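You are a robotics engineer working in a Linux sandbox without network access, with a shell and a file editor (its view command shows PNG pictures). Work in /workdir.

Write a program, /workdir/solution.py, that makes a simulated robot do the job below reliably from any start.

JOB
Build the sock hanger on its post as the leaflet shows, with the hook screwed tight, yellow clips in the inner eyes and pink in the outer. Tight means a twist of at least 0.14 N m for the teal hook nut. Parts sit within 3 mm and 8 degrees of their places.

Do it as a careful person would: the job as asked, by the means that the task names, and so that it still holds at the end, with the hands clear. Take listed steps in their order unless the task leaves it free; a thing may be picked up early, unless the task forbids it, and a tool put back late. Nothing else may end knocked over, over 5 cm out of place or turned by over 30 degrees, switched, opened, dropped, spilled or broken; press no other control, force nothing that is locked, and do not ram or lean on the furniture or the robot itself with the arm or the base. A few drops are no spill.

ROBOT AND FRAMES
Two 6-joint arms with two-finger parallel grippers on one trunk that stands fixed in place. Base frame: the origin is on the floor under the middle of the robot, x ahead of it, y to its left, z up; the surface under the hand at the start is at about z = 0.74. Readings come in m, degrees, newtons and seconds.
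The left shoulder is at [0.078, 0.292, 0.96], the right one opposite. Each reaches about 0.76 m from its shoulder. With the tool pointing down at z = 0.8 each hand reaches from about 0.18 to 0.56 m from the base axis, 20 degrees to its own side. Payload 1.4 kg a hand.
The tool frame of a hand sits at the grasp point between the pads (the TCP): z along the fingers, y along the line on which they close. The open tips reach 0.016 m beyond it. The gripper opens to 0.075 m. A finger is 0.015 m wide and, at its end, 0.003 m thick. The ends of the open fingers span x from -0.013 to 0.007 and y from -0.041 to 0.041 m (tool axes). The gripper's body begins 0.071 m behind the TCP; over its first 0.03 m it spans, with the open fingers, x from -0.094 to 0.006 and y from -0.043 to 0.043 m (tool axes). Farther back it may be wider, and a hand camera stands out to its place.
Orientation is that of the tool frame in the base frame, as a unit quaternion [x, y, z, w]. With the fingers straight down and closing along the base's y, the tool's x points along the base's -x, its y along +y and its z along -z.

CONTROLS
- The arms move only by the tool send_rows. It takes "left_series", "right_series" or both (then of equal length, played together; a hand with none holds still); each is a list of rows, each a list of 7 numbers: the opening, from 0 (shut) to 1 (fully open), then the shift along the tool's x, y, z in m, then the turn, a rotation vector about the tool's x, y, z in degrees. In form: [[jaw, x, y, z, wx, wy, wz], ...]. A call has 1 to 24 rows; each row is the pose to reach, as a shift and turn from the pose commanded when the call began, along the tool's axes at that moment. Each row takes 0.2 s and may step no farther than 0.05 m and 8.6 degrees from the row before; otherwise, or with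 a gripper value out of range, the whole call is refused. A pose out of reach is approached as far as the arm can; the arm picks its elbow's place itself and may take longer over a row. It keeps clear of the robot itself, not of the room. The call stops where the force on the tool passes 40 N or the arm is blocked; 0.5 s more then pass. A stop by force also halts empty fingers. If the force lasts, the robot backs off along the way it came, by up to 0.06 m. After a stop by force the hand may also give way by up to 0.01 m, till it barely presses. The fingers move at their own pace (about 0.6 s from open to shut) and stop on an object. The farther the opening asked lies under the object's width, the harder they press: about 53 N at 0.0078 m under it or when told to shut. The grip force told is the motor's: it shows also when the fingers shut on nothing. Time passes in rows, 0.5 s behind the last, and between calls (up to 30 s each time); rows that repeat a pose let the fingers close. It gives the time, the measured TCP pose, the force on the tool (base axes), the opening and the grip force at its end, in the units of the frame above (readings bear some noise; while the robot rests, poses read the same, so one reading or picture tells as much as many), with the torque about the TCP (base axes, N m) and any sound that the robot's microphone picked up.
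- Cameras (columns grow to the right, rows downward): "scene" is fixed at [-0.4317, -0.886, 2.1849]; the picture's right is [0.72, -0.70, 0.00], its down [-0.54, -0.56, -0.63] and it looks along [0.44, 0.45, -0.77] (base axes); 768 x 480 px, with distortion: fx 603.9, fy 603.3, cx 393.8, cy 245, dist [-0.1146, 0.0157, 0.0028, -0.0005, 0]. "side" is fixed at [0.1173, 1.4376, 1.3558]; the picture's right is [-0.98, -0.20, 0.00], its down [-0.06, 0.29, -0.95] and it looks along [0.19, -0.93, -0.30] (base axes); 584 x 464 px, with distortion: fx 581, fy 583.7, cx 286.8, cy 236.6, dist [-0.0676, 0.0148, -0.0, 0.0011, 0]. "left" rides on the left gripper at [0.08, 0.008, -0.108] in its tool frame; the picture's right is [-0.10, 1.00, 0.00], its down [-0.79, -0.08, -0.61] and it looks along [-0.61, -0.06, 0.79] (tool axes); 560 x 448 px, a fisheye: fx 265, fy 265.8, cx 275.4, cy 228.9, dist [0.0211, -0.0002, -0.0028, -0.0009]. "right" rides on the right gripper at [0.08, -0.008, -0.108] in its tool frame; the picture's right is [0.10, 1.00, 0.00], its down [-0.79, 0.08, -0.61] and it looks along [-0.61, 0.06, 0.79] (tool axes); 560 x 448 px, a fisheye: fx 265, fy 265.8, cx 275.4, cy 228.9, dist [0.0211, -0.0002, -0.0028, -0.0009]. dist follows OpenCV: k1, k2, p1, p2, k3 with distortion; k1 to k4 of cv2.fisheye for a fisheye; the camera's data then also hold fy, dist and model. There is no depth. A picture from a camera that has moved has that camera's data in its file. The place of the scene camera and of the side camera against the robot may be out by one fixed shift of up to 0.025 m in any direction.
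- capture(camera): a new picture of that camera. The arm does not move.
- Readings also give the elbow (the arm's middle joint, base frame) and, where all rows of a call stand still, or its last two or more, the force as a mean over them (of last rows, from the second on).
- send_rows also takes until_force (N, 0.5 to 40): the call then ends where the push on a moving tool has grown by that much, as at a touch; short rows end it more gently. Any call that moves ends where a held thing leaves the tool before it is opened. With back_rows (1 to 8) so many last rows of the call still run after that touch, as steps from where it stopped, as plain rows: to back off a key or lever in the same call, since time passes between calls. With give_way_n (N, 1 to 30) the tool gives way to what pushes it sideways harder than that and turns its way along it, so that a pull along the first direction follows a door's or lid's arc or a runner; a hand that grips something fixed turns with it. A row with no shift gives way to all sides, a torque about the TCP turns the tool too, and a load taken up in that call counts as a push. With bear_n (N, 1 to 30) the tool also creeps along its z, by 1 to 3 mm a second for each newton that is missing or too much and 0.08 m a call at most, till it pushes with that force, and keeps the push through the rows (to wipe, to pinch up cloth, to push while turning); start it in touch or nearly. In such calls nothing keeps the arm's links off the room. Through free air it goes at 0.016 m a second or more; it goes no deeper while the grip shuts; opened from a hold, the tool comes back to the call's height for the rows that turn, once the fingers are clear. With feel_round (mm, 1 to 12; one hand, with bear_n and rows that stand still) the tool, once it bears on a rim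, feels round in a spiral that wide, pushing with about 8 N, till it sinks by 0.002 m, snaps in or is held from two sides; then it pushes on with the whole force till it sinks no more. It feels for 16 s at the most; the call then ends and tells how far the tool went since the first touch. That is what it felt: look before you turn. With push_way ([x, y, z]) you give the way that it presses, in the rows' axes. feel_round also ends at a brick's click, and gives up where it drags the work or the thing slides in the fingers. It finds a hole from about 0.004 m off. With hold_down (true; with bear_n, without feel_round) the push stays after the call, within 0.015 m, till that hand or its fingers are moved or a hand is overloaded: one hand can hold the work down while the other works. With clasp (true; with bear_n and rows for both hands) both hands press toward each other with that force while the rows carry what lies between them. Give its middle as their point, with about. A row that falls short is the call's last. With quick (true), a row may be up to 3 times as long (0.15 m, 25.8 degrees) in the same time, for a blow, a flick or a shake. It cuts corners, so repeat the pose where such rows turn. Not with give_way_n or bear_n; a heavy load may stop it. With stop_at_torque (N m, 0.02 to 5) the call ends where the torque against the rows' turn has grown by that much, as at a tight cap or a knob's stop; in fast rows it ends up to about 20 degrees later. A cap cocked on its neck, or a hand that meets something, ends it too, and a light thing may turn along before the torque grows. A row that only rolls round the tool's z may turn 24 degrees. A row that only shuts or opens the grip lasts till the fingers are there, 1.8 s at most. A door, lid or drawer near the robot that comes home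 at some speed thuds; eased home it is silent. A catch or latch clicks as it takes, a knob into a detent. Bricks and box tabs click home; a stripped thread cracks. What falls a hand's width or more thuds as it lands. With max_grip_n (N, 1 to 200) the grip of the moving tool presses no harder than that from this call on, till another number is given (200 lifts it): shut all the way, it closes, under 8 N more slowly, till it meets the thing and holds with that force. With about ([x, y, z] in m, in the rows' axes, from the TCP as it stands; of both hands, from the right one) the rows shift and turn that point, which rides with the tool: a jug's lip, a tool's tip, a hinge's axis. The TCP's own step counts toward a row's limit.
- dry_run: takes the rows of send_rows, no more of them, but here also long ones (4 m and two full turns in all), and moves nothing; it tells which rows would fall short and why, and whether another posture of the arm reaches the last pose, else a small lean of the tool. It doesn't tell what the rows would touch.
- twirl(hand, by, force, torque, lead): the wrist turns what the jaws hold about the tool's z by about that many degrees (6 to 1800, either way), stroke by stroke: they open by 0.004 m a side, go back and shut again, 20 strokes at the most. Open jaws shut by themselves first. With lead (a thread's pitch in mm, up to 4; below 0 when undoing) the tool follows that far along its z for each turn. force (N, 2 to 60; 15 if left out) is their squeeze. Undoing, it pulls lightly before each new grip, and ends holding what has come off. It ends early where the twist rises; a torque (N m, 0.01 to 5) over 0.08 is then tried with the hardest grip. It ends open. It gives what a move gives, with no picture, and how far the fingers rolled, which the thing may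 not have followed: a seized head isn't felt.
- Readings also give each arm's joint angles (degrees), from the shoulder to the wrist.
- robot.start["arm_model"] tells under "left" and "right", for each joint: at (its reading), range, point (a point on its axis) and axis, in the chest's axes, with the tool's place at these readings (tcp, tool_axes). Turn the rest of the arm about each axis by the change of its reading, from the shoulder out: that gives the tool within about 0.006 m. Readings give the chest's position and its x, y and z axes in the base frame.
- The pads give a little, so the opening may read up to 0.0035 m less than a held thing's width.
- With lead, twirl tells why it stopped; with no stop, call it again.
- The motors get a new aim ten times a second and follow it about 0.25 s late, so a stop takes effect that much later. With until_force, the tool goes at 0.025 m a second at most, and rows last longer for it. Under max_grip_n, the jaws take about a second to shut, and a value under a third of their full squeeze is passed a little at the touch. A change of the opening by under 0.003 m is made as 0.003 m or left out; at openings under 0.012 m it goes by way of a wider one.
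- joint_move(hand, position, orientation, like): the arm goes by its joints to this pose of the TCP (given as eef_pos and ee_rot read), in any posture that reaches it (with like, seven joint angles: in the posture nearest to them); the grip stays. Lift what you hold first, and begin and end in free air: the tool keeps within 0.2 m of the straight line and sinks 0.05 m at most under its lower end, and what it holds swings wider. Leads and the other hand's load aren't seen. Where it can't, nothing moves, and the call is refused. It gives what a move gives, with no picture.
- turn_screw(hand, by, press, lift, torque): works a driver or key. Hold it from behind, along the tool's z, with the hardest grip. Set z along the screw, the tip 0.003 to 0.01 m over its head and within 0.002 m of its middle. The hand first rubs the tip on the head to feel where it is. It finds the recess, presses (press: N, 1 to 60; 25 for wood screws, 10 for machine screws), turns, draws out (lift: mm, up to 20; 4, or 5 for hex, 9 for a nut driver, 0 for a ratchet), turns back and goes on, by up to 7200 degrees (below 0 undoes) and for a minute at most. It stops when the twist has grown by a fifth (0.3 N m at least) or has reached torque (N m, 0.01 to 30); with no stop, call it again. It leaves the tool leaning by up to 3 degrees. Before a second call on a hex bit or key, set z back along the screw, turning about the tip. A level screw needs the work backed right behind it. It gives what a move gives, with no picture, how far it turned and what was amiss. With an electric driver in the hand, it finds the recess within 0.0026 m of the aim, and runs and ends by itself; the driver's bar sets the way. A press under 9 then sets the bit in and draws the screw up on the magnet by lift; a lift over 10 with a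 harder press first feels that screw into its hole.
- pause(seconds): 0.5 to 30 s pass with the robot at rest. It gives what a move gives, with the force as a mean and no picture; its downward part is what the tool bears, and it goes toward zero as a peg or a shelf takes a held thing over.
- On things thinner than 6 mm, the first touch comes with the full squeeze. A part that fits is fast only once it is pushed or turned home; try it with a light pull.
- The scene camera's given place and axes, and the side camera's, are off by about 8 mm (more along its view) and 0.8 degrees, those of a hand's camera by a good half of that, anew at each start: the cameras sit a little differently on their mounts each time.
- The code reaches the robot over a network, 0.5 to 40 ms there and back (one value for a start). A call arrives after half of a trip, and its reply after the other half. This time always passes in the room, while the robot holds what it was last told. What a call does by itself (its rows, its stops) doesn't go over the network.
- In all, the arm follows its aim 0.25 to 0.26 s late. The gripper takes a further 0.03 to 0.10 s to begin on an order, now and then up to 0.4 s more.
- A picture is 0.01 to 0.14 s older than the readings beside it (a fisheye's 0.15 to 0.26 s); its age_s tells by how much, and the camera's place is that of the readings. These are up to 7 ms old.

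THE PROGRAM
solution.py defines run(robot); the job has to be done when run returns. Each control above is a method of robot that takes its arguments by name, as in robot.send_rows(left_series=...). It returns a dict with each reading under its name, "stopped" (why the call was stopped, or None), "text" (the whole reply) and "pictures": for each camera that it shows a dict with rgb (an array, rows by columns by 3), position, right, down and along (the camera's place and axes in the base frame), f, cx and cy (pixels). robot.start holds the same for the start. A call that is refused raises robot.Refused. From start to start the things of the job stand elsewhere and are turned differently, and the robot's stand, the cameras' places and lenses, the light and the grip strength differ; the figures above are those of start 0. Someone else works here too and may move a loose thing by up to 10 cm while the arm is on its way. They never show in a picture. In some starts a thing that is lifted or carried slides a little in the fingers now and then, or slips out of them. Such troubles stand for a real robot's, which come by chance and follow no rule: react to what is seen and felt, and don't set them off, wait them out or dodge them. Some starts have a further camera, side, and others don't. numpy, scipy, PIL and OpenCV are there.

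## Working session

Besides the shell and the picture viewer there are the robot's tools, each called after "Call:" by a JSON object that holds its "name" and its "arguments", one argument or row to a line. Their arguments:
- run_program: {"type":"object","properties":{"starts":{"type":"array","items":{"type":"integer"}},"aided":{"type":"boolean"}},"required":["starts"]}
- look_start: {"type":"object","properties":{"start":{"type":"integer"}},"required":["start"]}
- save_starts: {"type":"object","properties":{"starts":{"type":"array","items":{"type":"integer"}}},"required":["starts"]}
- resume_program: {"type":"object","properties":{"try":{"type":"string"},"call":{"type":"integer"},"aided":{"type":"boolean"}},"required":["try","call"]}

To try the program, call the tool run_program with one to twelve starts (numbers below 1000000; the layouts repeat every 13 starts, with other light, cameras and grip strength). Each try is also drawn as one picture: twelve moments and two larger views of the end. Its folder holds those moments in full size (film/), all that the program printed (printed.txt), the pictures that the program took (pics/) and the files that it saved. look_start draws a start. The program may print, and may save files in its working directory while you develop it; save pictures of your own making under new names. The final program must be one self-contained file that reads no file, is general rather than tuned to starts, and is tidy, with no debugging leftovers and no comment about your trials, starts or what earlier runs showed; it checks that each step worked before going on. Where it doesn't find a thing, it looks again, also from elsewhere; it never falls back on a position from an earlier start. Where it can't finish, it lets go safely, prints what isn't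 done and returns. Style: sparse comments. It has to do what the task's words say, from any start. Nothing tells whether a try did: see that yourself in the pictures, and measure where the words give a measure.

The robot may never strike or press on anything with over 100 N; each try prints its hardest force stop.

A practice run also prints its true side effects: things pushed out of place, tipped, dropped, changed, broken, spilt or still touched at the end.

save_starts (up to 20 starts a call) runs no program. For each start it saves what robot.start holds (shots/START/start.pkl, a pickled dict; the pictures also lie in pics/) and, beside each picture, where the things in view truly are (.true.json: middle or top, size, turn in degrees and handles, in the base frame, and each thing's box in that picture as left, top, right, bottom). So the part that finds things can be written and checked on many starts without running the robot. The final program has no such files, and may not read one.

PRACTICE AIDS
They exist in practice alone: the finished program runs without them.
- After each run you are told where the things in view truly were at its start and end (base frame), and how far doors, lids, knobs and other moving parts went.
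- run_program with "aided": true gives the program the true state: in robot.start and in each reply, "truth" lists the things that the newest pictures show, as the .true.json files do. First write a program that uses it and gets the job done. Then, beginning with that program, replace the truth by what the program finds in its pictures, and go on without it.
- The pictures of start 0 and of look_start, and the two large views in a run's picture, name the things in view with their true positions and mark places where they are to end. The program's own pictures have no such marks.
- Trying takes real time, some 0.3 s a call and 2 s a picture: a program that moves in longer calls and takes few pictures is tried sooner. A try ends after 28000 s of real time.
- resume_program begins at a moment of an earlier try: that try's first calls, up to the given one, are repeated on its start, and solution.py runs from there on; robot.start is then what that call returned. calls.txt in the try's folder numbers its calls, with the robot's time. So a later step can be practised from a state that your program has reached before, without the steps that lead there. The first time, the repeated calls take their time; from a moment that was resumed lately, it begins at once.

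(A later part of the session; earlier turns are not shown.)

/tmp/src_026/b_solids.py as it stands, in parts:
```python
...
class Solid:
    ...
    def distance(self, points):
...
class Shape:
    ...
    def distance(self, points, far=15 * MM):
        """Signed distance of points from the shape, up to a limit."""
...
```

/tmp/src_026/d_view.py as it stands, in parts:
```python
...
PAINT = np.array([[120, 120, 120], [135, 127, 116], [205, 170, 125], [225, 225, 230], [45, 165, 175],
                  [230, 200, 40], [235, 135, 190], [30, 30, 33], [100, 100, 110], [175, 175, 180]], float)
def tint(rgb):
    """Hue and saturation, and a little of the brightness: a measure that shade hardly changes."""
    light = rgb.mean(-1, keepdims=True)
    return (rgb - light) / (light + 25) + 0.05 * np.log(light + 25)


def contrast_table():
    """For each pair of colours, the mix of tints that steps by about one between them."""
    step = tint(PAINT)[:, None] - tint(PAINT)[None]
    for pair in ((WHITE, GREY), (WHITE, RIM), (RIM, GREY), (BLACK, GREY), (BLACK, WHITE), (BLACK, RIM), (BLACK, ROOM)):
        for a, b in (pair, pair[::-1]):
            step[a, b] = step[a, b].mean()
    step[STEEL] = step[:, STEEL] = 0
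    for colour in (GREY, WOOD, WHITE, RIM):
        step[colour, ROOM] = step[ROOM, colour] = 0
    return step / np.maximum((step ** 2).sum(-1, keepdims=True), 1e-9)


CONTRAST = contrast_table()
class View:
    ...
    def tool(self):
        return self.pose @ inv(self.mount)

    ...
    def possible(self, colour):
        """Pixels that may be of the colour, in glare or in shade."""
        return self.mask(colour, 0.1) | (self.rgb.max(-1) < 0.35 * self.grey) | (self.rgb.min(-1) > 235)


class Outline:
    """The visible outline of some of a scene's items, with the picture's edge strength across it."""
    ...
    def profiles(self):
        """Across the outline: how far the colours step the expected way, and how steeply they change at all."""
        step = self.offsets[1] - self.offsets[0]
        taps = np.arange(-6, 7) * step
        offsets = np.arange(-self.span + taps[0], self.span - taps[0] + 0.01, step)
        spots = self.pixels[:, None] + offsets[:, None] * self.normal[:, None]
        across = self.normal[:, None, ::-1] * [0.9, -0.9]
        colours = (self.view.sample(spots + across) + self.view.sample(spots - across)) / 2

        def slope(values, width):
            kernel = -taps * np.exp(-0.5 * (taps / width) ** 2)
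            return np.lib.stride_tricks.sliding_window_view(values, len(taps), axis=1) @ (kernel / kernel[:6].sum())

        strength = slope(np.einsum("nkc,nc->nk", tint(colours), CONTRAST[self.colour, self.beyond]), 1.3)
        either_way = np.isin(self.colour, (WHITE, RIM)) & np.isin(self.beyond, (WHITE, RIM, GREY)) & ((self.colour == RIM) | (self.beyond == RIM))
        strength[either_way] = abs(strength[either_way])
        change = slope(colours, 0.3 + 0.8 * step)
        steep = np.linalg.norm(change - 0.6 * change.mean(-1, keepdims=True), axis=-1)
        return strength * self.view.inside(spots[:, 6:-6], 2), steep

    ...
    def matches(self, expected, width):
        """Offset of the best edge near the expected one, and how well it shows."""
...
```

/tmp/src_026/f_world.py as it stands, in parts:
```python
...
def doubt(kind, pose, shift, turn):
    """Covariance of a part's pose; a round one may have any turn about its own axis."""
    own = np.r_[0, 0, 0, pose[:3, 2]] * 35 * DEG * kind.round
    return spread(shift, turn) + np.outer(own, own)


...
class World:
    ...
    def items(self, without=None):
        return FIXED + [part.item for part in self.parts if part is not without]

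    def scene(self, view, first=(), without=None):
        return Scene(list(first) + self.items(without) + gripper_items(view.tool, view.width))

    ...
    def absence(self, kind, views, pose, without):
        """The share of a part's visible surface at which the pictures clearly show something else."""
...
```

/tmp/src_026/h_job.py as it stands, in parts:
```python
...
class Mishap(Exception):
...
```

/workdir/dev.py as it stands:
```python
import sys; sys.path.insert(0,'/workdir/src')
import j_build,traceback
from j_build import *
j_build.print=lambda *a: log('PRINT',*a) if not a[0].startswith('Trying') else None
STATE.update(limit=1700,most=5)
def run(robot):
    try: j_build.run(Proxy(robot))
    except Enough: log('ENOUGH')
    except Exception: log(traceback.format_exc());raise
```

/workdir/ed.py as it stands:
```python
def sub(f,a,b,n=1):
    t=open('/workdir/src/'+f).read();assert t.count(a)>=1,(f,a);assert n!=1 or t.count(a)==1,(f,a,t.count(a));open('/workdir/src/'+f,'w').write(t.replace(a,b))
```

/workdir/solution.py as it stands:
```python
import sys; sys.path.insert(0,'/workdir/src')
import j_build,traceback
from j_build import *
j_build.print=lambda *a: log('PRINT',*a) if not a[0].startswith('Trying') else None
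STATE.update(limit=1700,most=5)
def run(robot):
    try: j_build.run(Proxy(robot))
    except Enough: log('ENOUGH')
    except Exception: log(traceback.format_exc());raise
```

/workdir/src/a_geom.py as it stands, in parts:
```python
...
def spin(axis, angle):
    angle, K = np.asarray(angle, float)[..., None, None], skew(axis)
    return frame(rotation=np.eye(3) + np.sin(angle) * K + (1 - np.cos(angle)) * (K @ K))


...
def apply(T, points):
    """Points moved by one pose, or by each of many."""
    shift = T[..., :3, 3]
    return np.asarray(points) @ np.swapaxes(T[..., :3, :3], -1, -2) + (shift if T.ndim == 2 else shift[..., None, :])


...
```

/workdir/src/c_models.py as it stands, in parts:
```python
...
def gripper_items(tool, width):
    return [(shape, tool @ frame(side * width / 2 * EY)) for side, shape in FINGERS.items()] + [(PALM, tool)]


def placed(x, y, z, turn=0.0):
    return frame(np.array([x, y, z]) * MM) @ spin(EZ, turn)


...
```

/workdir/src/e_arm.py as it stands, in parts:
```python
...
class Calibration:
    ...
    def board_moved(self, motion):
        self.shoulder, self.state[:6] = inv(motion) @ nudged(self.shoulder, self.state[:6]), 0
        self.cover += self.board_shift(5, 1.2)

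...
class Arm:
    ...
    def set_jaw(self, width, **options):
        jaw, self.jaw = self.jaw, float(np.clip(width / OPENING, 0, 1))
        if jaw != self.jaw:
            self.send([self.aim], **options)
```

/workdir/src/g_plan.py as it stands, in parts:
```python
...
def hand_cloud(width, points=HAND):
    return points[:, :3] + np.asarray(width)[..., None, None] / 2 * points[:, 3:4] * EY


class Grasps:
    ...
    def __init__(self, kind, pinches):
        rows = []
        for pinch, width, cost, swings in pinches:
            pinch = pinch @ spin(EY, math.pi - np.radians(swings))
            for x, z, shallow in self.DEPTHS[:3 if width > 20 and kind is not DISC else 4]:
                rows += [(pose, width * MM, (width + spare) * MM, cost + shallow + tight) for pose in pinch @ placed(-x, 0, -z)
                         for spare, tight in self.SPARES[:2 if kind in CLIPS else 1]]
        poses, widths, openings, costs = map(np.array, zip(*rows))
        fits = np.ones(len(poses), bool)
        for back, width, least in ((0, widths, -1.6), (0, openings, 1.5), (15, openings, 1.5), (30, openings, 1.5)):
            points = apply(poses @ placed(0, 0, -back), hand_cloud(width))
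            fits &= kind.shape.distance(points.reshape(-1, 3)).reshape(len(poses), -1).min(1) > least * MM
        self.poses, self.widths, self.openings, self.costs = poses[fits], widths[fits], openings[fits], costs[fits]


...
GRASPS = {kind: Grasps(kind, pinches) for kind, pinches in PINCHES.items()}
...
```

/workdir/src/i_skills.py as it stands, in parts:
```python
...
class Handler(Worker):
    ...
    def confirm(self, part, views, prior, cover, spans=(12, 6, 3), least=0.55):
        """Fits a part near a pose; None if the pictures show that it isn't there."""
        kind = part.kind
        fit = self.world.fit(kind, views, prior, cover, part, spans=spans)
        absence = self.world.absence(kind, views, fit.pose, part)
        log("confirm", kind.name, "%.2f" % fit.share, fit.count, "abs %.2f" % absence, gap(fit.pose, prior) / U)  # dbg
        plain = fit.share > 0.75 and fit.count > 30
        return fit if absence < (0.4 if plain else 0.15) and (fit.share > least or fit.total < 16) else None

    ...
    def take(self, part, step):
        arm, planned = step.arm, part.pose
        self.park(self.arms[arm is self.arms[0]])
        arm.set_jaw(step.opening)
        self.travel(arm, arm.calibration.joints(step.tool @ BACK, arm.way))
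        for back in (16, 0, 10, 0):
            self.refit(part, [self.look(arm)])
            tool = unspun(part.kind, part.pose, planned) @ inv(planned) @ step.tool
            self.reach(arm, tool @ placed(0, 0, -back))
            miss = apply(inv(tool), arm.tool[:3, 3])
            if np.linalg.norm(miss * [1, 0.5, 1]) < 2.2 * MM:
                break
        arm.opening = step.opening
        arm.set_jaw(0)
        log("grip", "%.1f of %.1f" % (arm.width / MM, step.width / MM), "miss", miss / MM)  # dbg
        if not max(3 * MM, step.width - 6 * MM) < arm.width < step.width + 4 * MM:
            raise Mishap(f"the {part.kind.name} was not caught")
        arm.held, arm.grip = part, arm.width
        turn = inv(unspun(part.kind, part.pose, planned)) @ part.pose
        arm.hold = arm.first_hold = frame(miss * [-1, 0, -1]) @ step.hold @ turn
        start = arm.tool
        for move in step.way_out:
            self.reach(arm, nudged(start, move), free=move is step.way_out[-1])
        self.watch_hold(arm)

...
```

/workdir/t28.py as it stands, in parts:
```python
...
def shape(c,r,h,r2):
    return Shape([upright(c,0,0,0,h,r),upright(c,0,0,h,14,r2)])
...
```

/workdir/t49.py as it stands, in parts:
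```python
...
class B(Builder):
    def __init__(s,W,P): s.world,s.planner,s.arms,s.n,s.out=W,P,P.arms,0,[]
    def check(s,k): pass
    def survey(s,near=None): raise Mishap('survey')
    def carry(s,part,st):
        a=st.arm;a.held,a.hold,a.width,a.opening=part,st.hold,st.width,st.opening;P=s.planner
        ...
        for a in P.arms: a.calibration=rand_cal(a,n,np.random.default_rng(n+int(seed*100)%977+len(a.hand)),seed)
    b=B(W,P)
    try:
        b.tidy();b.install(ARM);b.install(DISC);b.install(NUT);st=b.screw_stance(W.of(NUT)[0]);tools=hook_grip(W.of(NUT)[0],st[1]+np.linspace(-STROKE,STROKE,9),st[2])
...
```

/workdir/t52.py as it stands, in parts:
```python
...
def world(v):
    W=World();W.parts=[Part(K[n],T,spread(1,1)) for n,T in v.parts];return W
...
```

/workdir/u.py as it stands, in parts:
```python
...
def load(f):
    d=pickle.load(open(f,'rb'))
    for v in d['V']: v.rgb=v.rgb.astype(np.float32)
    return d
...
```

```bash
cd /workdir; python3 t52.py 026_start132:88:yell 026_start132:134:yell 026_start132:167:yell
```

```text
026_start132:88:yell yellow clip 0.55 52 [-0.3  -0.18  0.33 -0.28 -8.66 -0.17] abs 0.03
026_start132:134:yell yellow clip 0.43 33 [ 0.07 -0.11  0.26  0.25 39.4   4.13] abs 0.04
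026_start132:167:yell yellow clip 1.00 30 [  0.7    0.4    1.21   0.55  -0.29 -17.63] abs 0.18
```

View /workdir/v/a.png

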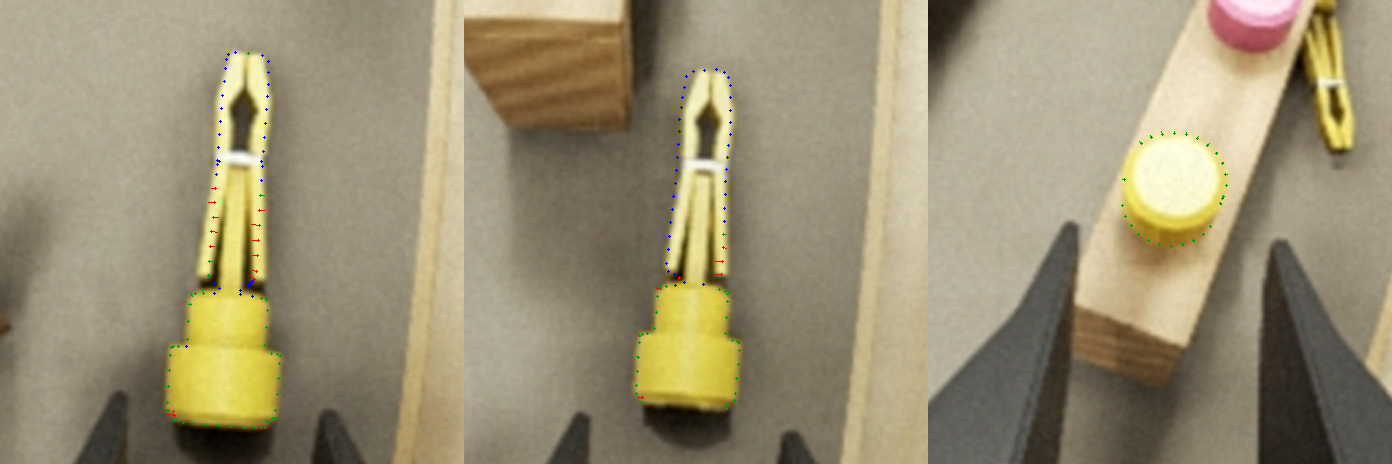

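```bash
cd /workdir; ls -d runs/02[2-6]*; cat > t59.py <<'EOF'
"""benchmark of fits over saved views: t59.py gain"""
from t52 import *
import d_view,collections
gain=float(sys.argv[1])
old=d_view.tint
def tint(rgb):
    return old(rgb+gain*np.maximum(rgb-195,0)**2)
d_view.tint=tint
for R in sorted(glob.glob('runs/02[3-6]*')):
    V=sorted(glob.glob(R+'/views/*.pkl'));S=collections.defaultdict(list)
    for f in V[12::max(1,len(V)//45)]:
        v=pickle.load(open(f,'rb'));v.rgb=v.rgb.astype(np.float32);W=world(v)
        if not W.parts or not hasattr(v,'casts'): continue
        p=min(W.parts,key=lambda p:np.linalg.norm(p.centre-v.tool[:3,3]))
        if np.linalg.norm(p.centre-v.tool[:3,3])>.06: continue
        f=W.fit(p.kind,[v],p.pose,doubt(p.kind,p.pose,1.2,1.2),p,spans=(12,6,3));S[p.kind.name[:4]].append((f.share,W.absence(p.kind,[v],f.pose,p)))
        o=Outline(v,W.scene(v),[0,1],3);off,tr=o.matches(np.zeros(len(o.pixels)),1);S['board'].append((((tr>0)&(abs(off)<1.2)).mean(),0))
    print(R[5:],' '.join('%s %.2f/%.2f'%(k,np.mean(s,0)[0],np.percentile(s,10,axis=0)[0]) for k,s in sorted(S.items())),flush=True)
EOF
export OMP_NUM_THREADS=1; (python3 t59.py 0 > /tmp/a.txt 2>&1 &  python3 t59.py 0.085 > /tmp/b.txt 2>&1; wait); paste -d'\n' /tmp/a.txt /tmp/b.txt | grep -v "hanger arm"
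```

```text
runs/022_start0
runs/022_start10
runs/022_start3
runs/022_start7
runs/023_start3
runs/023_start4
runs/023_start7
runs/023_start9
runs/024_start3
runs/025_start3
runs/026_start132
runs/026_start135
runs/026_start136
runs/026_start138
023_start3 
023_start3 
023_start4 
023_start4 
023_start7 
023_start7 
023_start9 
023_start9 
024_start3 
024_start3 
025_start3 
025_start3 
026_start132 board 0.78/0.71 yell 0.73/0.51
026_start132 board 0.93/0.85 yell 0.80/0.62
026_start135 board 0.94/0.87 clam 0.92/0.89 hang 0.88/0.77 hook 0.80/0.55 pink 0.95/0.90 yell 0.94/0.85
026_start135 board 0.96/0.91 clam 0.91/0.88 hang 0.89/0.78 hook 0.79/0.55 pink 0.95/0.90 yell 0.93/0.85
026_start136 board 0.93/0.91 pink 0.87/0.70 yell 0.99/0.97
026_start136 board 0.95/0.93 pink 0.86/0.70 yell 0.99/0.95
026_start138 board 0.79/0.71 clam 0.71/0.57 hang 0.90/0.80 hook 0.88/0.67 pink 0.85/0.75 yell 0.79/0.69
026_start138 board 0.91/0.84 clam 0.81/0.78 hang 0.90/0.79 hook 0.88/0.66 pink 0.86/0.77 yell 0.82/0.77
```

```bash
cd /workdir; python3 - <<'EOF'
from ed import sub
sub('d_view.py','''    light = rgb.mean(-1, keepdims=True)
    return (rgb - light)''','''    rgb = rgb + 0.085 * np.maximum(rgb - 195, 0) ** 2  # cameras compress highlights
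    light = rgb.mean(-1, keepdims=True)
    return (rgb - light)''')
sub('d_view.py','(self.rgb.min(-1) > 235)','(np.median(self.rgb, -1) > 236)')
sub('i_skills.py','''        return fit if absence < (0.4 if plain else 0.15) and (fit.share > least or fit.total < 16) else None''',
'''        least = 0.35 if absence < 0.05 else least
        return fit if absence < (0.4 if plain else 0.15) and (fit.share > least or fit.total < 16) else None''')
sub('i_skills.py','''                break
        arm.opening = step.opening
        arm.set_jaw(0)''','''                break
        if np.linalg.norm(miss) > 5 * MM:
            raise Mishap("the hand was held up")
        arm.opening = step.opening
        arm.set_jaw(0)''')
EOF
python3 - <<'EOF'
import sys;sys.path.insert(0,'/workdir/src')
from d_view import *
print(tint(PAINT).round(2))
EOF
```

```text
[[ 0.25  0.25  0.25]
 [ 0.31  0.26  0.18]
 [ 0.49  0.27  0.03]
 [ 0.26  0.26  0.36]
 [-0.29  0.49  0.56]
 [ 0.92  0.32 -0.43]
 [ 0.82 -0.1   0.11]
 [ 0.18  0.18  0.24]
 [ 0.22  0.22  0.29]
 [ 0.26  0.26  0.28]]
```

```bash
cd /workdir; python3 - <<'EOF'
from ed import sub
sub('d_view.py','''    rgb = rgb + 0.085 * np.maximum(rgb - 195, 0) ** 2  # cameras compress highlights
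''','')
sub('d_view.py','''def contrast_table():''','''def unclipped(rgb):
    """Undoes the camera's compression of highlights."""
    return rgb + 0.085 * np.maximum(rgb - 195, 0) ** 2


def contrast_table():''')
sub('d_view.py','tint(colours), CONTRAST','tint(unclipped(colours)), CONTRAST')
s=open('t49.py').read()
s=s.replace("s.n,s.out=W,P,P.arms,0,[]","s.n,s.out,s.stuck=W,P,P.arms,0,[],0")
s=s.replace("    def survey(s,near=None): raise Mishap('survey')\n","""    def survey(s,near=None): s.world.parts=list(s.all);s.out.append('SURVEY')
    def swing_board(s,angle):
        s.swung+=angle;s.out.append('SWING')
        for a in s.arms: a.calibration.board_moved(PIVOT@spin(EZ,-angle)@inv(PIVOT))
""").replace("    b=B(W,P)\n","    b=B(W,P);b.all=list(W.parts)\n")
open('t49.py','w').write(s)
EOF
export OMP_NUM_THREADS=1; (timeout 570 python3 t49.py 0 1 3 5 > /tmp/a.txt 2>&1 &  timeout 570 python3 t49.py 0 8 6 11 0 > /tmp/b.txt 2>&1; wait); cat /tmp/a.txt /tmp/b.txt | grep -v "hanger arm':"
```

```text
L1 21 71s Yr2>0. SURVEY SWING Yr20>22! Yr3>4_ Yr24>60. SWING Ar20>20. Ar20>20. Ar1>0_ Ar0>0. Al0>0_ Ar10>10. Dr30>30. Nl5>2_ Nl32>70. screw r p20 sl7/13 Yr0>0. Yr1>0. Yr40>40. Yr30>30. Pr1>0. Pr19>20. Pr30>30. Pr42>40.
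L3 24 98s Yr12>70. Pr6>5! Pr4>6_ Pr24>60. Pr21>17! Pr3>5_ Pr24>60. Ar20>20. Ar20>20. Al0>0_ Ar10>10. Al1>0_ Ar10>10. Dr40>40. Nl39>42_ Nr32>70. screw r p20 sl14/6 Yr0>0. Yr0>0. Yr21>20. Yr30>30. Pr0>0. Pr0>0. Pr30>30. Pr40>40.
L5 20 37s Yr33>50. Pr22>26! Pr5>4_ Pr24>60. Ar20>20. Ar20>20. Ar1>0. Ar10>10_ Ar10>10. Dr20>20. Nl31>42_ Nr32>70. screw r p20 sl10/11 Yr0>0. Yr1>0. Yr22>20. Yr30>30. Pr1>0. Pr1>0. Pr30>30. Pr19>20.
L8 21 84s Yr27>27! Yr6>6_ Yr24>60. Pr13>11! Pr34>50. Ar20>20. Ar20>20. Ar20>20_ Ar0>0. Al0>0_ Ar10>10. Dr30>30. Nl22>90. screw r p20 sl12/12 Yr0>0. Yr1>0. Yr20>20. Yr30>30. Pr0>0. Pr10>10. Pr30>30. Pr29>30.
L6 19 47s Pr43>40. Yr25>25! Yr5>6_ Yr24>60. Ar20>20. Ar20>20. Ar10>10. Al1>0_ Ar10>10. Dr19>20. Nl24>80. screw r p20 sl13/19 Yr0>0. Yr1>0. Yr0>0. Yr10>10. Pr0>0. Pr0>0. Pr0>0. Pr21>20.
L11 20 54s Pr22>25! Pr8>4_ Pr24>60. Ar20>20. Ar20>20. Al0>0_ Ar0>0. Al1>0_ Ar10>10. Dr40>40. Nl24>16! Nl29>70. screw r p20 sl11/17 Yr1>0. Yr1>0. Yr1>0. Yr21>20. Pr0>0. Pr1>0. Pr20>20. Pr31>30.
L0 15 17s Ar20>20. Ar20>20. Ar10>10. Al1>0_ Ar10>10. Dr30>30. Nl20>80. screw r p20 sl20/19 Yr1>0. Yr0>0. Yr1>0. Yr1>0. Pr0>0. Pr1>0. Pr1>0. Pr20>20.
```

```bash
cd /workdir; export OMP_NUM_THREADS=1; cp dev.py solution.py; (timeout 560 python3 mock.py 6 /workdir/dev.py > /tmp/a.txt 2>&1 & TROUBLE=1 timeout 560 python3 mock.py 11 /workdir/dev.py > /tmp/b.txt 2>&1; wait); tail -n 8 /tmp/a.txt /tmp/b.txt; grep -h -E "MISHAP|PRINT|STUCK|Error" /tmp/mock6/log.txt /tmp/mock11/log.txt; tail -n 2 /tmp/mock6/log.txt /tmp/mock11/log.txt
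```

```text
==> /tmp/a.txt <==
MOCK hit -1.6 right [-136.    7.  768.] yellow clip
MOCK hit -1.8 right [ 32.  33. 827.] hanger arm
MOCK hit -1.8 right [ 32.  33. 827.] hanger arm
MOCK hit -1.7 right [ 33. -32. 827.] hanger arm
MOCK hit -1.5 right [-76.  76. 826.] hanger arm
MOCK hit -2.4 left [-54. 199. 769.] hanger arm
MOCK hit -2.4 left [-54. 199. 769.] hanger arm
mock: sim 393 s, 279 calls, real 174 s

==> /tmp/b.txt <==
MOCK hit -2.2 right [ 50.  53. 847.] yellow clip
MOCK hit -2.6 right [ 51.  53. 847.] yellow clip
MOCK hit -2.1 right [-96. -97. 846.] pink clip
MOCK hit -2.2 right [-96. -97. 846.] pink clip
MOCK hit -1.7 right [ 93. -97. 847.] pink clip
MOCK hit -1.7 right [ 93. -96. 847.] pink clip
MOCK hit -1.5 right [ 91.  95. 847.] pink clip
mock: sim 820 s, 622 calls, real 311 s
  86 c74 t103 MISHAP the yellow clip is askew in the fingers
 136 c184 t238 MISHAP the hanger arm was not caught
 141 c198 t266 MISHAP the hanger arm was not caught
 156 c232 t319 MISHAP the hanger arm was not caught
 169 c263 t363 MISHAP the hanger arm was not caught
 174 c278 t392 MISHAP the hanger arm was not caught
  62 c48 t73 MISHAP the pink clip is askew in the fingers
 110 c155 t197 MISHAP the hanger arm is not where it was
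 159 c245 t315 MISHAP the hook nut was not caught
 311 c622 t820 PRINT The sock hanger is built.
==> /tmp/mock6/log.txt <==
 174 c278 t392 MISHAP the hanger arm was not caught
 174 c279 t393 ENOUGH

==> /tmp/mock11/log.txt <==
 311 c621 t815 confirm pink clip 1.00 40 abs 0.00 [ -0.2   0.   -0.1   1.3   1.  -10.5]
 311 c622 t820 PRINT The sock hanger is built.
```

```bash
cd /workdir; cat ml.sh; grep -v -E "look|FOUND|CHECKP" /tmp/mock6/log.txt | cut -c1-190 | sed -n '8,70p'; head -20 /tmp/a.txt
```

```text
#!/bin/bash
grep -v -E " (look|confirm|CHECK|line|twist|seat|grip${2:+|$2})" /tmp/mock$1/log.txt | sed -E 's/^ *[0-9]+ //; s/ +/ /g; s/\. / /g; s/ x\[[^]]*\]//g; s/-0 /0 /g' | cut -c1-150
  54 c50 t77 confirm pink clip 1.00 24 abs 0.00 [-0.   0.1  0.2  0.1 -0.5  4.8]
  55 c52 t78 confirm pink clip 1.00 25 abs 0.00 [ 0.   0.1  0.2  0.2 -0.5  2.4]
  55 c52 t78 line 60 [-0.2 -0.  -0.1] [-0. -0.]
  56 c54 t79 confirm pink clip 1.00 23 abs 0.00 [-0.   0.   0.1 -0.  -0.4 -5.3]
  56 c54 t79 line 46 [-0.3 -0.5 -0.4] [-0.2  0.1]
  58 c56 t81 confirm pink clip 1.00 24 abs 0.00 [-0.   0.1  0.2  0.1 -0.5  1.7]
  58 c56 t81 line 10 [0.2 0.5 0.3] [ 0.2 -0.2]
  59 c58 t82 confirm pink clip 1.00 22 abs 0.00 [ 0.   0.   0.2  0.  -0.8 -0.5]
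  59 c58 t82 seat [ 0.  -0.  -1.2 -0.1 -0.4 -0. ] [0 0 0]
  60 c61 t85 confirm pink clip 1.00 28 abs 0.00 [ 0.1  0.1 -0.2 -0.1  0.3  2.9]
  71 c61 t85 odd at [ -43. -309.  770.] tilt 34 head 20 14.5 room -1.5 [np.float64(18.0)]
  75 c61 t85 odd at [ -43. -306.  771.] tilt 27 head 1 4.3 room 1.1 [np.float64(18.0), np.float64(7.1)]
  78 c61 t85 odd at [ -43. -306.  770.] tilt 27 head 1 4.5 room 1.2 [np.float64(18.0), np.float64(7.1), np.float64(8.0)]
  82 c61 t85 odd at [ -43. -306.  771.] tilt 27 head 1 4.7 room 1.2 [np.float64(18.0), np.float64(7.1), np.float64(8.0), np.float64(8.0)]
  82 c61 t85 STEP yellow clip [ -48.2 -308.4  758.8] z[0.88 0.47 0.1 ] x[-0.47  0.88 -0.03] right at [ -43. -306.  771.] tilt 27 head 1 c7.1 None
  84 c66 t93 confirm yellow clip 1.00 47 abs 0.00 [-0.1 -0.1  0.1 -4.3 -3.1 -0.5]
  85 c68 t95 confirm yellow clip 1.00 55 abs 0.00 [ 0.3  0.1 -0.3  0.3 -0.4  0.2]
  85 c70 t97 grip 24.4 of 21.2 miss [-0.5 -0.3 -0.1]
  86 c74 t103 confirm yellow clip 0.20 11 abs 0.28 [  0.2  -0.1   0.2 -13.6   3.2  -4. ]
  86 c74 t103 confirm yellow clip 0.28 19 abs 0.17 [  5.1  -2.1   0.9 -40.   25.6  -5.7]
  86 c74 t103 MISHAP the yellow clip is askew in the fingers
  89 c81 t114 confirm yellow clip 0.19 14 abs 0.29 [  0.4   0.    0.1   4.2 -11.6   0.8]
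  92 c88 t128 confirm yellow clip 0.25 42 abs 0.26 [-0.1 -1.4 -0.7 -6.  21.8  2.2]
  98 c95 t141 STEP yellow clip [-136.4   33.2  759.4] z[ 0.72 -0.68  0.11] x[ 0.69  0.72 -0.09] right at [-129.   27.  770.] tilt 4 head -43 c14.9 [-130.4   -0.7  759.2] z[-0.5   0.86  0.1 ]
  99 c98 t144 confirm yellow clip 1.00 83 abs 0.00 [-0.  -0.   0.1 -0.3  0.1 -0.1]
 100 c100 t145 confirm yellow clip 1.00 83 abs 0.00 [ 0.   0.  -0.   0.2 -0.1  0.1]
 100 c102 t147 grip 21.2 of 21.2 miss [ 0.  -0.1 -0. ]
 101 c104 t149 confirm yellow clip 1.00 79 abs 0.00 [ 0.  -0.   0.2 -0.  -0.2  0. ]
 103 c107 t157 confirm yellow clip 1.00 79 abs 0.00 [-0.   0.   0.2  0.   0.2  0. ]
 104 c110 t159 confirm yellow clip 1.00 78 abs 0.00 [-0.   0.   0.1  0.2  0.2  0. ]
 104 c110 t159 seat [-1.2 -0.6 -2.   0.   0.2 -0. ] [0 0 0]
 105 c113 t161 confirm yellow clip 1.00 84 abs 0.00 [-1.2 -0.6  0.1  0.3  0.  -0. ]
 105 c113 t161 STEP yellow clip [-131.6   -1.2  759.3] z[-0.5   0.86  0.1 ] x[-0.87 -0.49 -0.09] right at [-139.   12.  769.] tilt 24 head 120 c8.0 [ -95. -313.  817.] z[0. 0. 1.] x[0. 1. 0.
 106 c115 t163 confirm yellow clip 1.00 75 abs 0.00 [ 0.  -0.1 -0.1  0.2 -0.6 -0.1]
 107 c117 t164 confirm yellow clip 1.00 87 abs 0.00 [-0.  -0.  -0.1 -0.2  0.2  0.1]
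 107 c119 t166 grip 21.2 of 21.2 miss [-0.  -1.2 -0.4]
 108 c121 t168 confirm yellow clip 1.00 83 abs 0.00 [-0.1  0.1 -0.1 -0.2  0.2 -0. ]
 110 c126 t180 confirm yellow clip 1.00 83 abs 0.00 [ 0.1 -0.1  0.1  0.1 -0.   0.3]
 111 c128 t182 confirm yellow clip 1.00 82 abs 0.00 [ 0.1 -0.1  0.1  0.1 -0.   0.4]
 111 c128 t182 line 60 [-0.5 -0.2 -0.2] [0. 0.]
 112 c130 t183 confirm yellow clip 1.00 74 abs 0.00 [ 0.1 -0.1  0.1  0.1  0.   0.8]
 112 c130 t183 line 46 [0.4 0.2 0.3] [ 0. -0.]
 114 c132 t185 confirm yellow clip 1.00 66 abs 0.00 [ 0.2 -0.2  0.1  0.1 -0.  -0. ]
 114 c132 t185 line 10 [0.5 0.1 0.3] [ 0.  -0.1]
 115 c134 t186 confirm yellow clip 1.00 70 abs 0.00 [ 0.1 -0.1  0.1  0.1 -0.   0.3]
 115 c134 t186 seat [-0.6  0.1 -2.  -0.   0.1 -0.1] [0 0 0]
 116 c137 t188 confirm yellow clip 0.98 59 abs 0.00 [ 0.1 -0.1  0.   0.2  0.1 -0.3]
 117 c137 t188 STEP hanger arm [-134.6  370.3  759.3] z[ 0. -0.  1.] x[ 1. -0. -0.] right at [-108.  370.  771.] tilt 20 head -0 c6.0 [ 14.2  14.2 817. ] z[0. 0. 1.] x[0.71 0.71 0.  ]
 118 c142 t196 confirm hanger arm 1.00 98 abs 0.00 [ 0.1 -0.  -0.2 -0.1 -0.1 -0. ]
 120 c144 t198 confirm hanger arm 1.00 76 abs 0.00 [ 0.1 -0.1 -0.1 -0.2 -0.1  0.1]
 120 c146 t200 grip 14.1 of 14.0 miss [ 0.9 -0.1  0.4]
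 121 c148 t201 confirm hanger arm 1.00 41 abs 0.00 [-0.7 -0.  -0.3  0.1 -0.2  0.1]
 122 c150 t205 confirm hanger arm 1.00 45 abs 0.00 [-0.5 -0.5 -0.3  0.1 -0.1  0.1]
 123 c152 t206 confirm hanger arm 1.00 42 abs 0.00 [-0.4 -0.4 -0.2  0.1 -0.   0.1]
 123 c152 t206 line 9 [ 0.3 -0.4  0.1] [0.  0.1]
 124 c154 t208 confirm hanger arm 1.00 38 abs 0.00 [-0.2 -0.3 -0.1  0.  -0.   0.1]
 124 c154 t208 seat [-0.3  0.5 -1.9 -0.1  0.2  0. ] [0 0 0]
 125 c157 t210 confirm hanger arm 1.00 94 abs 0.00 [-0.5  0.3  0.9  0.3  0.3 -0. ]
 126 c157 t210 STEP hanger arm [-134.6  313.3  759.2] z[ 0. -0.  1.] x[ 1. -0. -0.] right at [-108.  313.  771.] tilt 20 head -0 c6.0 [ 14.2 -14.2 817. ] z[0. 0. 1.] x[ 0.71 -0.71  0.  ]
 127 c160 t214 confirm hanger arm 1.00 105 abs 0.00 [ 0.1 -0.1 -0.2  0.2 -0.1  0.1]
 128 c162 t215 confirm hanger arm 1.00 95 abs 0.00 [ 0.1 -0.   0.   0.3  0.  -0. ]
 128 c164 t217 grip 14.1 of 14.0 miss [ 0.9 -0.7  0.1]
 129 c166 t219 confirm hanger arm 1.00 41 abs 0.00 [-0.8  0.1 -0.1  0.  -0.1  0. ]
MOCK hit -1.4 right [ -43. -306.  771.] yellow clip
MOCK hit -1.6 right [-136.    7.  768.] yellow clip
MOCK hit -1.8 right [ 32.  33. 827.] hanger arm
MOCK hit -1.8 right [ 32.  33. 827.] hanger arm
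MOCK hit -1.7 right [ 33. -32. 827.] hanger arm
MOCK hit -1.5 right [-76.  76. 826.] hanger arm
MOCK hit -2.4 left [-54. 199. 769.] hanger arm
MOCK hit -2.4 left [-54. 199. 769.] hanger arm
mock: sim 393 s, 279 calls, real 174 s
```

```bash
cd /workdir; grep -E "STEP|grip|MISH" /tmp/mock6/log.txt | cut -c1-200 | tail -n 18
```

```text
 136 c184 t238 grip 22.9 of 14.0 miss [-0.3 -0.4 -0.1]
 136 c184 t238 MISHAP the hanger arm was not caught
 139 c191 t254 STEP hanger arm [-134.7  199.3  759.4] z[ 0. -0.  1.] x[ 1. -0. -0.] right at [-103.  199.  774.] tilt 10 head -0 c6.9 [-14.2  14.2 817. ] z[0. 0. 1.] x[-0.71  0.71  0.  ]
 141 c198 t266 grip 22.9 of 14.0 miss [-0.3 -0.3  0.1]
 141 c198 t266 MISHAP the hanger arm was not caught
 144 c205 t282 STEP hanger arm [-134.5  199.2  759.3] z[ 0.   -0.01  1.  ] x[ 1.  0. -0.] right at [-47. 199. 771.] tilt 1 head 0 c7.1 [-14.2  14.2 817. ] z[0. 0. 1.] x[-0.71  0.71  0.  ]
 147 c212 t295 grip 16.5 of 14.0 miss [-0.2 -0.5 -0. ]
 153 c225 t309 STEP hanger arm [-134.5  256.1  759.6] z[ 0.   -0.02  1.  ] x[ 1. -0. -0.] right at [-46. 256. 771.] tilt 10 head -0 c14.8 [-11. 370. 759.] z[0. 0. 1.] x[-1.  0.  0.]
 156 c232 t319 grip 22.9 of 14.0 miss [ 0.  -0.6  0.4]
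 156 c232 t319 MISHAP the hanger arm was not caught
 159 c239 t336 STEP hanger arm [-134.5  255.5  759.8] z[ 0.   -0.02  1.  ] x[ 1. -0. -0.] left at [-53. 255. 771.] tilt 1 head -0 c15.1 [-135.  199.  759.] z[0. 0. 1.] x[1. 0. 0.]
 162 c246 t341 grip 14.0 of 14.0 miss [-0.4  0.4 -0.1]
 166 c256 t349 STEP hanger arm [-135.3  199.1  759.4] z[ 0. -0.  1.] x[ 1.  0. -0.] right at [-52. 199. 770.] tilt 20 head 0 c9.0 [-14.2 -14.2 817. ] z[0. 0. 1.] x[-0.71 -0.71  0.  ]
 169 c263 t363 grip 25.9 of 14.0 miss [-0.   0.2 -0.2]
 169 c263 t363 MISHAP the hanger arm was not caught
 171 c271 t379 STEP hanger arm [-135.3  199.3  759.3] z[0. 0. 1.] x[ 1.  0. -0.] right at [-52. 199. 770.] tilt 20 head 0 c12.0 [-14.2 -14.2 817. ] z[0. 0. 1.] x[-0.71 -0.71  0.  ]
 174 c278 t392 grip 24.9 of 14.0 miss [ 0.2  0.2 -0.4]
 174 c278 t392 MISHAP the hanger arm was not caught
```

```bash
cd /workdir; python3 - <<'EOF'
from ed import sub
sub('g_plan.py','''        fits = np.ones(len(poses), bool)
        for back, width, least in ((0, widths, -1.6), (0, openings, 1.5), (15, openings, 1.5), (30, openings, 1.5)):
            points = apply(poses @ placed(0, 0, -back), hand_cloud(width))
            fits &= kind.shape.distance(points.reshape(-1, 3)).reshape(len(poses), -1).min(1) > least * MM
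''','''
        def room(x, z, width):
            points = apply(poses @ placed(x, 0, z), hand_cloud(width))
            return kind.shape.distance(points.reshape(-1, 3)).reshape(len(poses), -1).min(1) / MM

        fits = (room(0, 0, widths) > -1.6) & np.all([room(0, z, openings) > 1.5 for z in (0, -15, -30)], axis=0)
        costs += 2.0 * (np.minimum(room(-2, 1, widths), room(2, 1, widths)) < -1.6)
''')
EOF
export OMP_NUM_THREADS=1; (timeout 560 python3 mock.py 6 /workdir/dev.py > /tmp/a.txt 2>&1 & timeout 560 python3 t49.py 0 0 7 12 10 9 4 > /tmp/b.txt 2>&1; wait); tail -n 8 /tmp/a.txt /tmp/b.txt; grep -h -E "MISHAP|PRINT|STUCK|Error|STEP hanger" /tmp/mock6/log.txt | cut -c1-200
```

```text
==> /tmp/a.txt <==
MOCK hit -1.4 right [ -43. -306.  771.] yellow clip
MOCK hit -1.2 right [ 33.  33. 828.] hanger arm
MOCK hit -1.3 right [ 33.  33. 828.] hanger arm
MOCK hit -1.7 right [-76.  76. 827.] hanger arm
MOCK hit -1.5 left [-54. 199. 769.] hanger arm
mock: sim 384 s, 279 calls, real 176 s

==> /tmp/b.txt <==
Traceback (most recent call last):
  File "/workdir/t49.py", line 29, in <module>
    W,P=real(n);t=time.time()
        ~~~~^^^
  File "/workdir/t20.py", line 3, in real
    W,P=setup(n,pickle.load(open(f'layouts/{n}.pkl','rb')));bare,cal=pickle.load(open(f'layouts/state{n}.pkl','rb'))
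                            ~~~~^^^^^^^^^^^^^^^^^^^^^^^^^
FileNotFoundError: [Errno 2] No such file or directory: 'layouts/12.pkl'
  78 c74 t103 MISHAP the yellow clip is askew in the fingers
 108 c138 t190 STEP hanger arm [-134.6  370.3  759.3] z[ 0. -0.  1.] x[ 1. -0. -0.] right at [-108.  370.  771.] tilt 20 head -0 c6.0 [ 14.2  14.2 817. ] z[0. 0. 1.] x[0.71 0.71 0.  ]
 119 c158 t212 STEP hanger arm [-134.6  313.3  759.2] z[ 0. -0.  1.] x[ 1. -0. -0.] right at [-108.  313.  771.] tilt 20 head -0 c6.0 [ 14.2 -14.2 817. ] z[0. 0. 1.] x[ 0.71 -0.71  0.  ]
 130 c178 t232 STEP hanger arm [-134.6  256.4  759.3] z[ 0.   -0.01  1.  ] x[ 1. -0. -0.] right at [-103.  256.  774.] tilt 10 head -0 c6.8 [-14.2  14.2 817. ] z[0. 0. 1.] x[-0.71  0.71  0.  ]
 134 c185 t240 MISHAP the hanger arm was not caught
 137 c192 t256 STEP hanger arm [-134.7  199.3  759.4] z[ 0. -0.  1.] x[ 1. -0. -0.] right at [-103.  199.  774.] tilt 10 head -0 c6.9 [-14.2  14.2 817. ] z[0. 0. 1.] x[-0.71  0.71  0.  ]
 140 c199 t268 MISHAP the hanger arm was not caught
 144 c206 t284 STEP hanger arm [-134.5  199.2  759.3] z[ 0.   -0.01  1.  ] x[ 1.  0. -0.] right at [-47. 199. 771.] tilt 1 head 0 c7.1 [-14.2  14.2 817. ] z[0. 0. 1.] x[-0.71  0.71  0.  ]
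 153 c226 t311 STEP hanger arm [-134.5  256.1  759.8] z[ 0.   -0.02  1.  ] x[ 1.  0. -0.] right at [-46. 256. 771.] tilt 10 head 0 c14.8 [-11. 370. 759.] z[0. 0. 1.] x[-1.  0.  0.]
 156 c232 t319 MISHAP the hanger arm was not caught
 159 c239 t336 STEP hanger arm [-134.5  255.6  759.7] z[ 0.   -0.02  1.  ] x[ 1. -0. -0.] left at [-53. 255. 771.] tilt 1 head -0 c15.1 [-135.  199.  759.] z[0. 0. 1.] x[1. 0. 0.]
 167 c256 t350 STEP hanger arm [-135.1  198.9  759.1] z[0. 0. 1.] x[ 1. -0. -0.] right at [-52. 199. 770.] tilt 20 head -0 c9.0 [-14.2 -14.2 817. ] z[0. 0. 1.] x[-0.71 -0.71  0.  ]
 169 c263 t363 MISHAP the hanger arm was not caught
 172 c271 t375 STEP hanger arm [-135.1  198.4  759.1] z[0. 0. 1.] x[ 1. -0. -0.] right at [-52. 198. 770.] tilt 20 head -0 c11.9 [-14.2 -14.2 817. ] z[0. 0. 1.] x[-0.71 -0.71  0.  ]
 175 c278 t383 MISHAP the hanger arm was not caught
```

```bash
cd /workdir; cat > /tmp/t.py <<'EOF'
import sys;sys.path.insert(0,'/workdir/src')
from g_plan import *
G=GRASPS[ARM]
seen=set()
for T,w,c in zip(G.poses,G.widths,G.costs):
    if T[1,1]<0: continue
    p=math.degrees(math.atan2(T[0,2],-T[2,2]))
    if round(p) not in (0,10,20) or c>2.5: continue
    d=[min(ARM.shape.distance(apply(T@placed(dx,0,0)@F,sh.edges[:,0])).min() for sh,F in gripper_items(np.eye(4),w)[:2])/MM for dx in (0,-2,2)]
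    print((T[:3,3]/MM).round(1),round(p),'c%.1f'%c,np.round(d,1))
EOF
python3 /tmp/t.py
```

```text
[22.  0.  7.] 0 c0.2 [-0. -0. -0.]
[21.7  0.   7. ] 10 c0.2 [-0.1 -0.1 -0.1]
[21.3  0.   6.9] 20 c0.2 [-0.1 -0.1 -0.1]
[23.  0. 12.] 0 c0.4 [-0.1 -0.1 -0.1]
[21.8  0.  12.1] 10 c0.4 [-0.1 -0.1 -0.1]
[20.5  0.  11.9] 20 c0.4 [-0.1 -0.1 -0.1]
[24.  0. 15.] 0 c0.9 [-0.1 -0.1 -0.1]
[22.2  0.  15.2] 10 c0.9 [-0.1 -0.1 -0.1]
[20.5  0.  15.1] 20 c0.9 [-0.1 -0.  -0.1]
[25.   0.  17.5] 0 c1.7 [-0.1 -0.1 -0.1]
[22.8  0.  17.8] 10 c1.7 [-0. -0. -0.]
[20.5  0.  17.8] 20 c1.7 [-0.  0. -0.]
[27.7  0.   7. ] 10 c0.0 [-0.3 -1.1 -0.1]
[27.3  0.   6.9] 20 c0.0 [-0.1 -0.1 -0.1]
[29.  0. 12.] 0 c0.2 [-0.1 -1.  -0.1]
[27.8  0.  12.1] 10 c0.2 [-0.1 -0.1 -0.1]
[26.5  0.  11.9] 20 c0.2 [-0.1 -0.1 -0.1]
[30.  0. 15.] 0 c0.7 [-0.1 -0.1 -0.1]
[28.2  0.  15.2] 10 c0.7 [-0.1 -0.1 -0.1]
[26.5  0.  15.1] 20 c0.7 [-0.1 -0.  -0.1]
[31.   0.  17.5] 0 c1.5 [-0.1 -0.1 -0.1]
[28.8  0.  17.8] 10 c1.5 [-0. -0. -0.]
[26.5  0.  17.8] 20 c1.5 [-0.  0. -0.]
[80.  0.  7.] 0 c1.0 [-0. -0. -0.]
[79.7  0.   7. ] 10 c1.0 [-0.1 -0.1 -0.1]
[79.3  0.   6.9] 20 c1.0 [-0.1 -0.1 -0.1]
[81.  0. 12.] 0 c1.2 [-0.1 -0.1 -0.1]
[79.8  0.  12.1] 10 c1.2 [-0.1 -0.1 -0.1]
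[78.5  0.  11.9] 20 c1.2 [-0.1 -0.1 -0.1]
[82.  0. 15.] 0 c1.7 [-0.1 -0.1 -0.1]
[80.2  0.  15.2] 10 c1.7 [-0.1 -0.1 -0.1]
[78.5  0.  15.1] 20 c1.7 [-0.1 -0.  -0.1]
[83.   0.  17.5] 0 c2.5 [-0.1 -0.1 -0.1]
[80.8  0.  17.8] 10 c2.5 [-0. -0. -0.]
[78.5  0.  17.8] 20 c2.5 [-0.  0. -0.]
[85.7  0.   7. ] 10 c1.0 [-0.1 -0.1 -0.1]
[85.3  0.   6.9] 20 c1.0 [-0.1 -0.1 -0.1]
[87.  0. 12.] 0 c1.2 [-0.1 -0.1 -0.1]
[85.8  0.  12.1] 10 c1.2 [-0.1 -0.1 -0.1]
[84.5  0.  11.9] 20 c1.2 [-0.1 -0.1 -0.1]
[88.  0. 15.] 0 c1.7 [-0.1 -0.1 -0.1]
[86.2  0.  15.2] 10 c1.7 [-0.1 -0.1 -0.1]
[84.5  0.  15.1] 20 c1.7 [-0.1 -0.  -0.1]
[89.   0.  17.5] 0 c2.5 [-0.1 -0.1 -0.1]
[86.8  0.  17.8] 10 c2.5 [-0. -0. -0.]
[84.5  0.  17.8] 20 c2.5 [-0.  0. -0.]
```

```bash
cd /workdir; sed -i 's/not in (0,10,20) or c>2.5/not in (-10,-20,-30) or c>2.6/' /tmp/t.py; python3 /tmp/t.py
```

```text
[22.3  0.   7. ] -10 c0.2 [-0.8 -1.5  0. ]
[24.2  0.  11.7] -10 c0.4 [-0.1 -0.3 -0.1]
[25.7  0.  14.5] -10 c0.9 [-0.1 -0.1 -0.1]
[29.1  0.  15.7] -20 c1.7 [-0.1 -1.  -0.1]
[27.1  0.  16.8] -10 c1.7 [-0.1 -0.1 -0.1]
[30.2  0.  11.7] -10 c0.2 [-1.3 -1.8 -0.8]
[31.7  0.  14.5] -10 c0.7 [-0.9 -1.5 -0.1]
[35.1  0.  15.7] -20 c1.5 [-1.6 -2.  -1.2]
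[33.1  0.  16.8] -10 c1.5 [-0.1 -1.3 -0.1]
[80.3  0.   7. ] -10 c1.0 [ 0.  -0.8  0. ]
[83.3  0.  11.2] -20 c1.2 [-0.8 -1.7 -0.1]
[82.2  0.  11.7] -10 c1.2 [-0.1 -0.1 -0.1]
[85.3  0.  13.7] -20 c1.7 [-0.3 -1.  -0.1]
[83.7  0.  14.5] -10 c1.7 [-0.1 -0.1 -0.1]
[87.1  0.  15.7] -20 c2.5 [-0.1 -0.7 -0.1]
[85.1  0.  16.8] -10 c2.5 [-0.1 -0.1 -0.1]
[88.2  0.  11.7] -10 c1.2 [-0.7 -1.7 -0.1]
[89.7  0.  14.5] -10 c1.7 [-0.1 -1.1 -0.1]
[91.1  0.  16.8] -10 c2.5 [-0.1 -0.1 -0.1]
```

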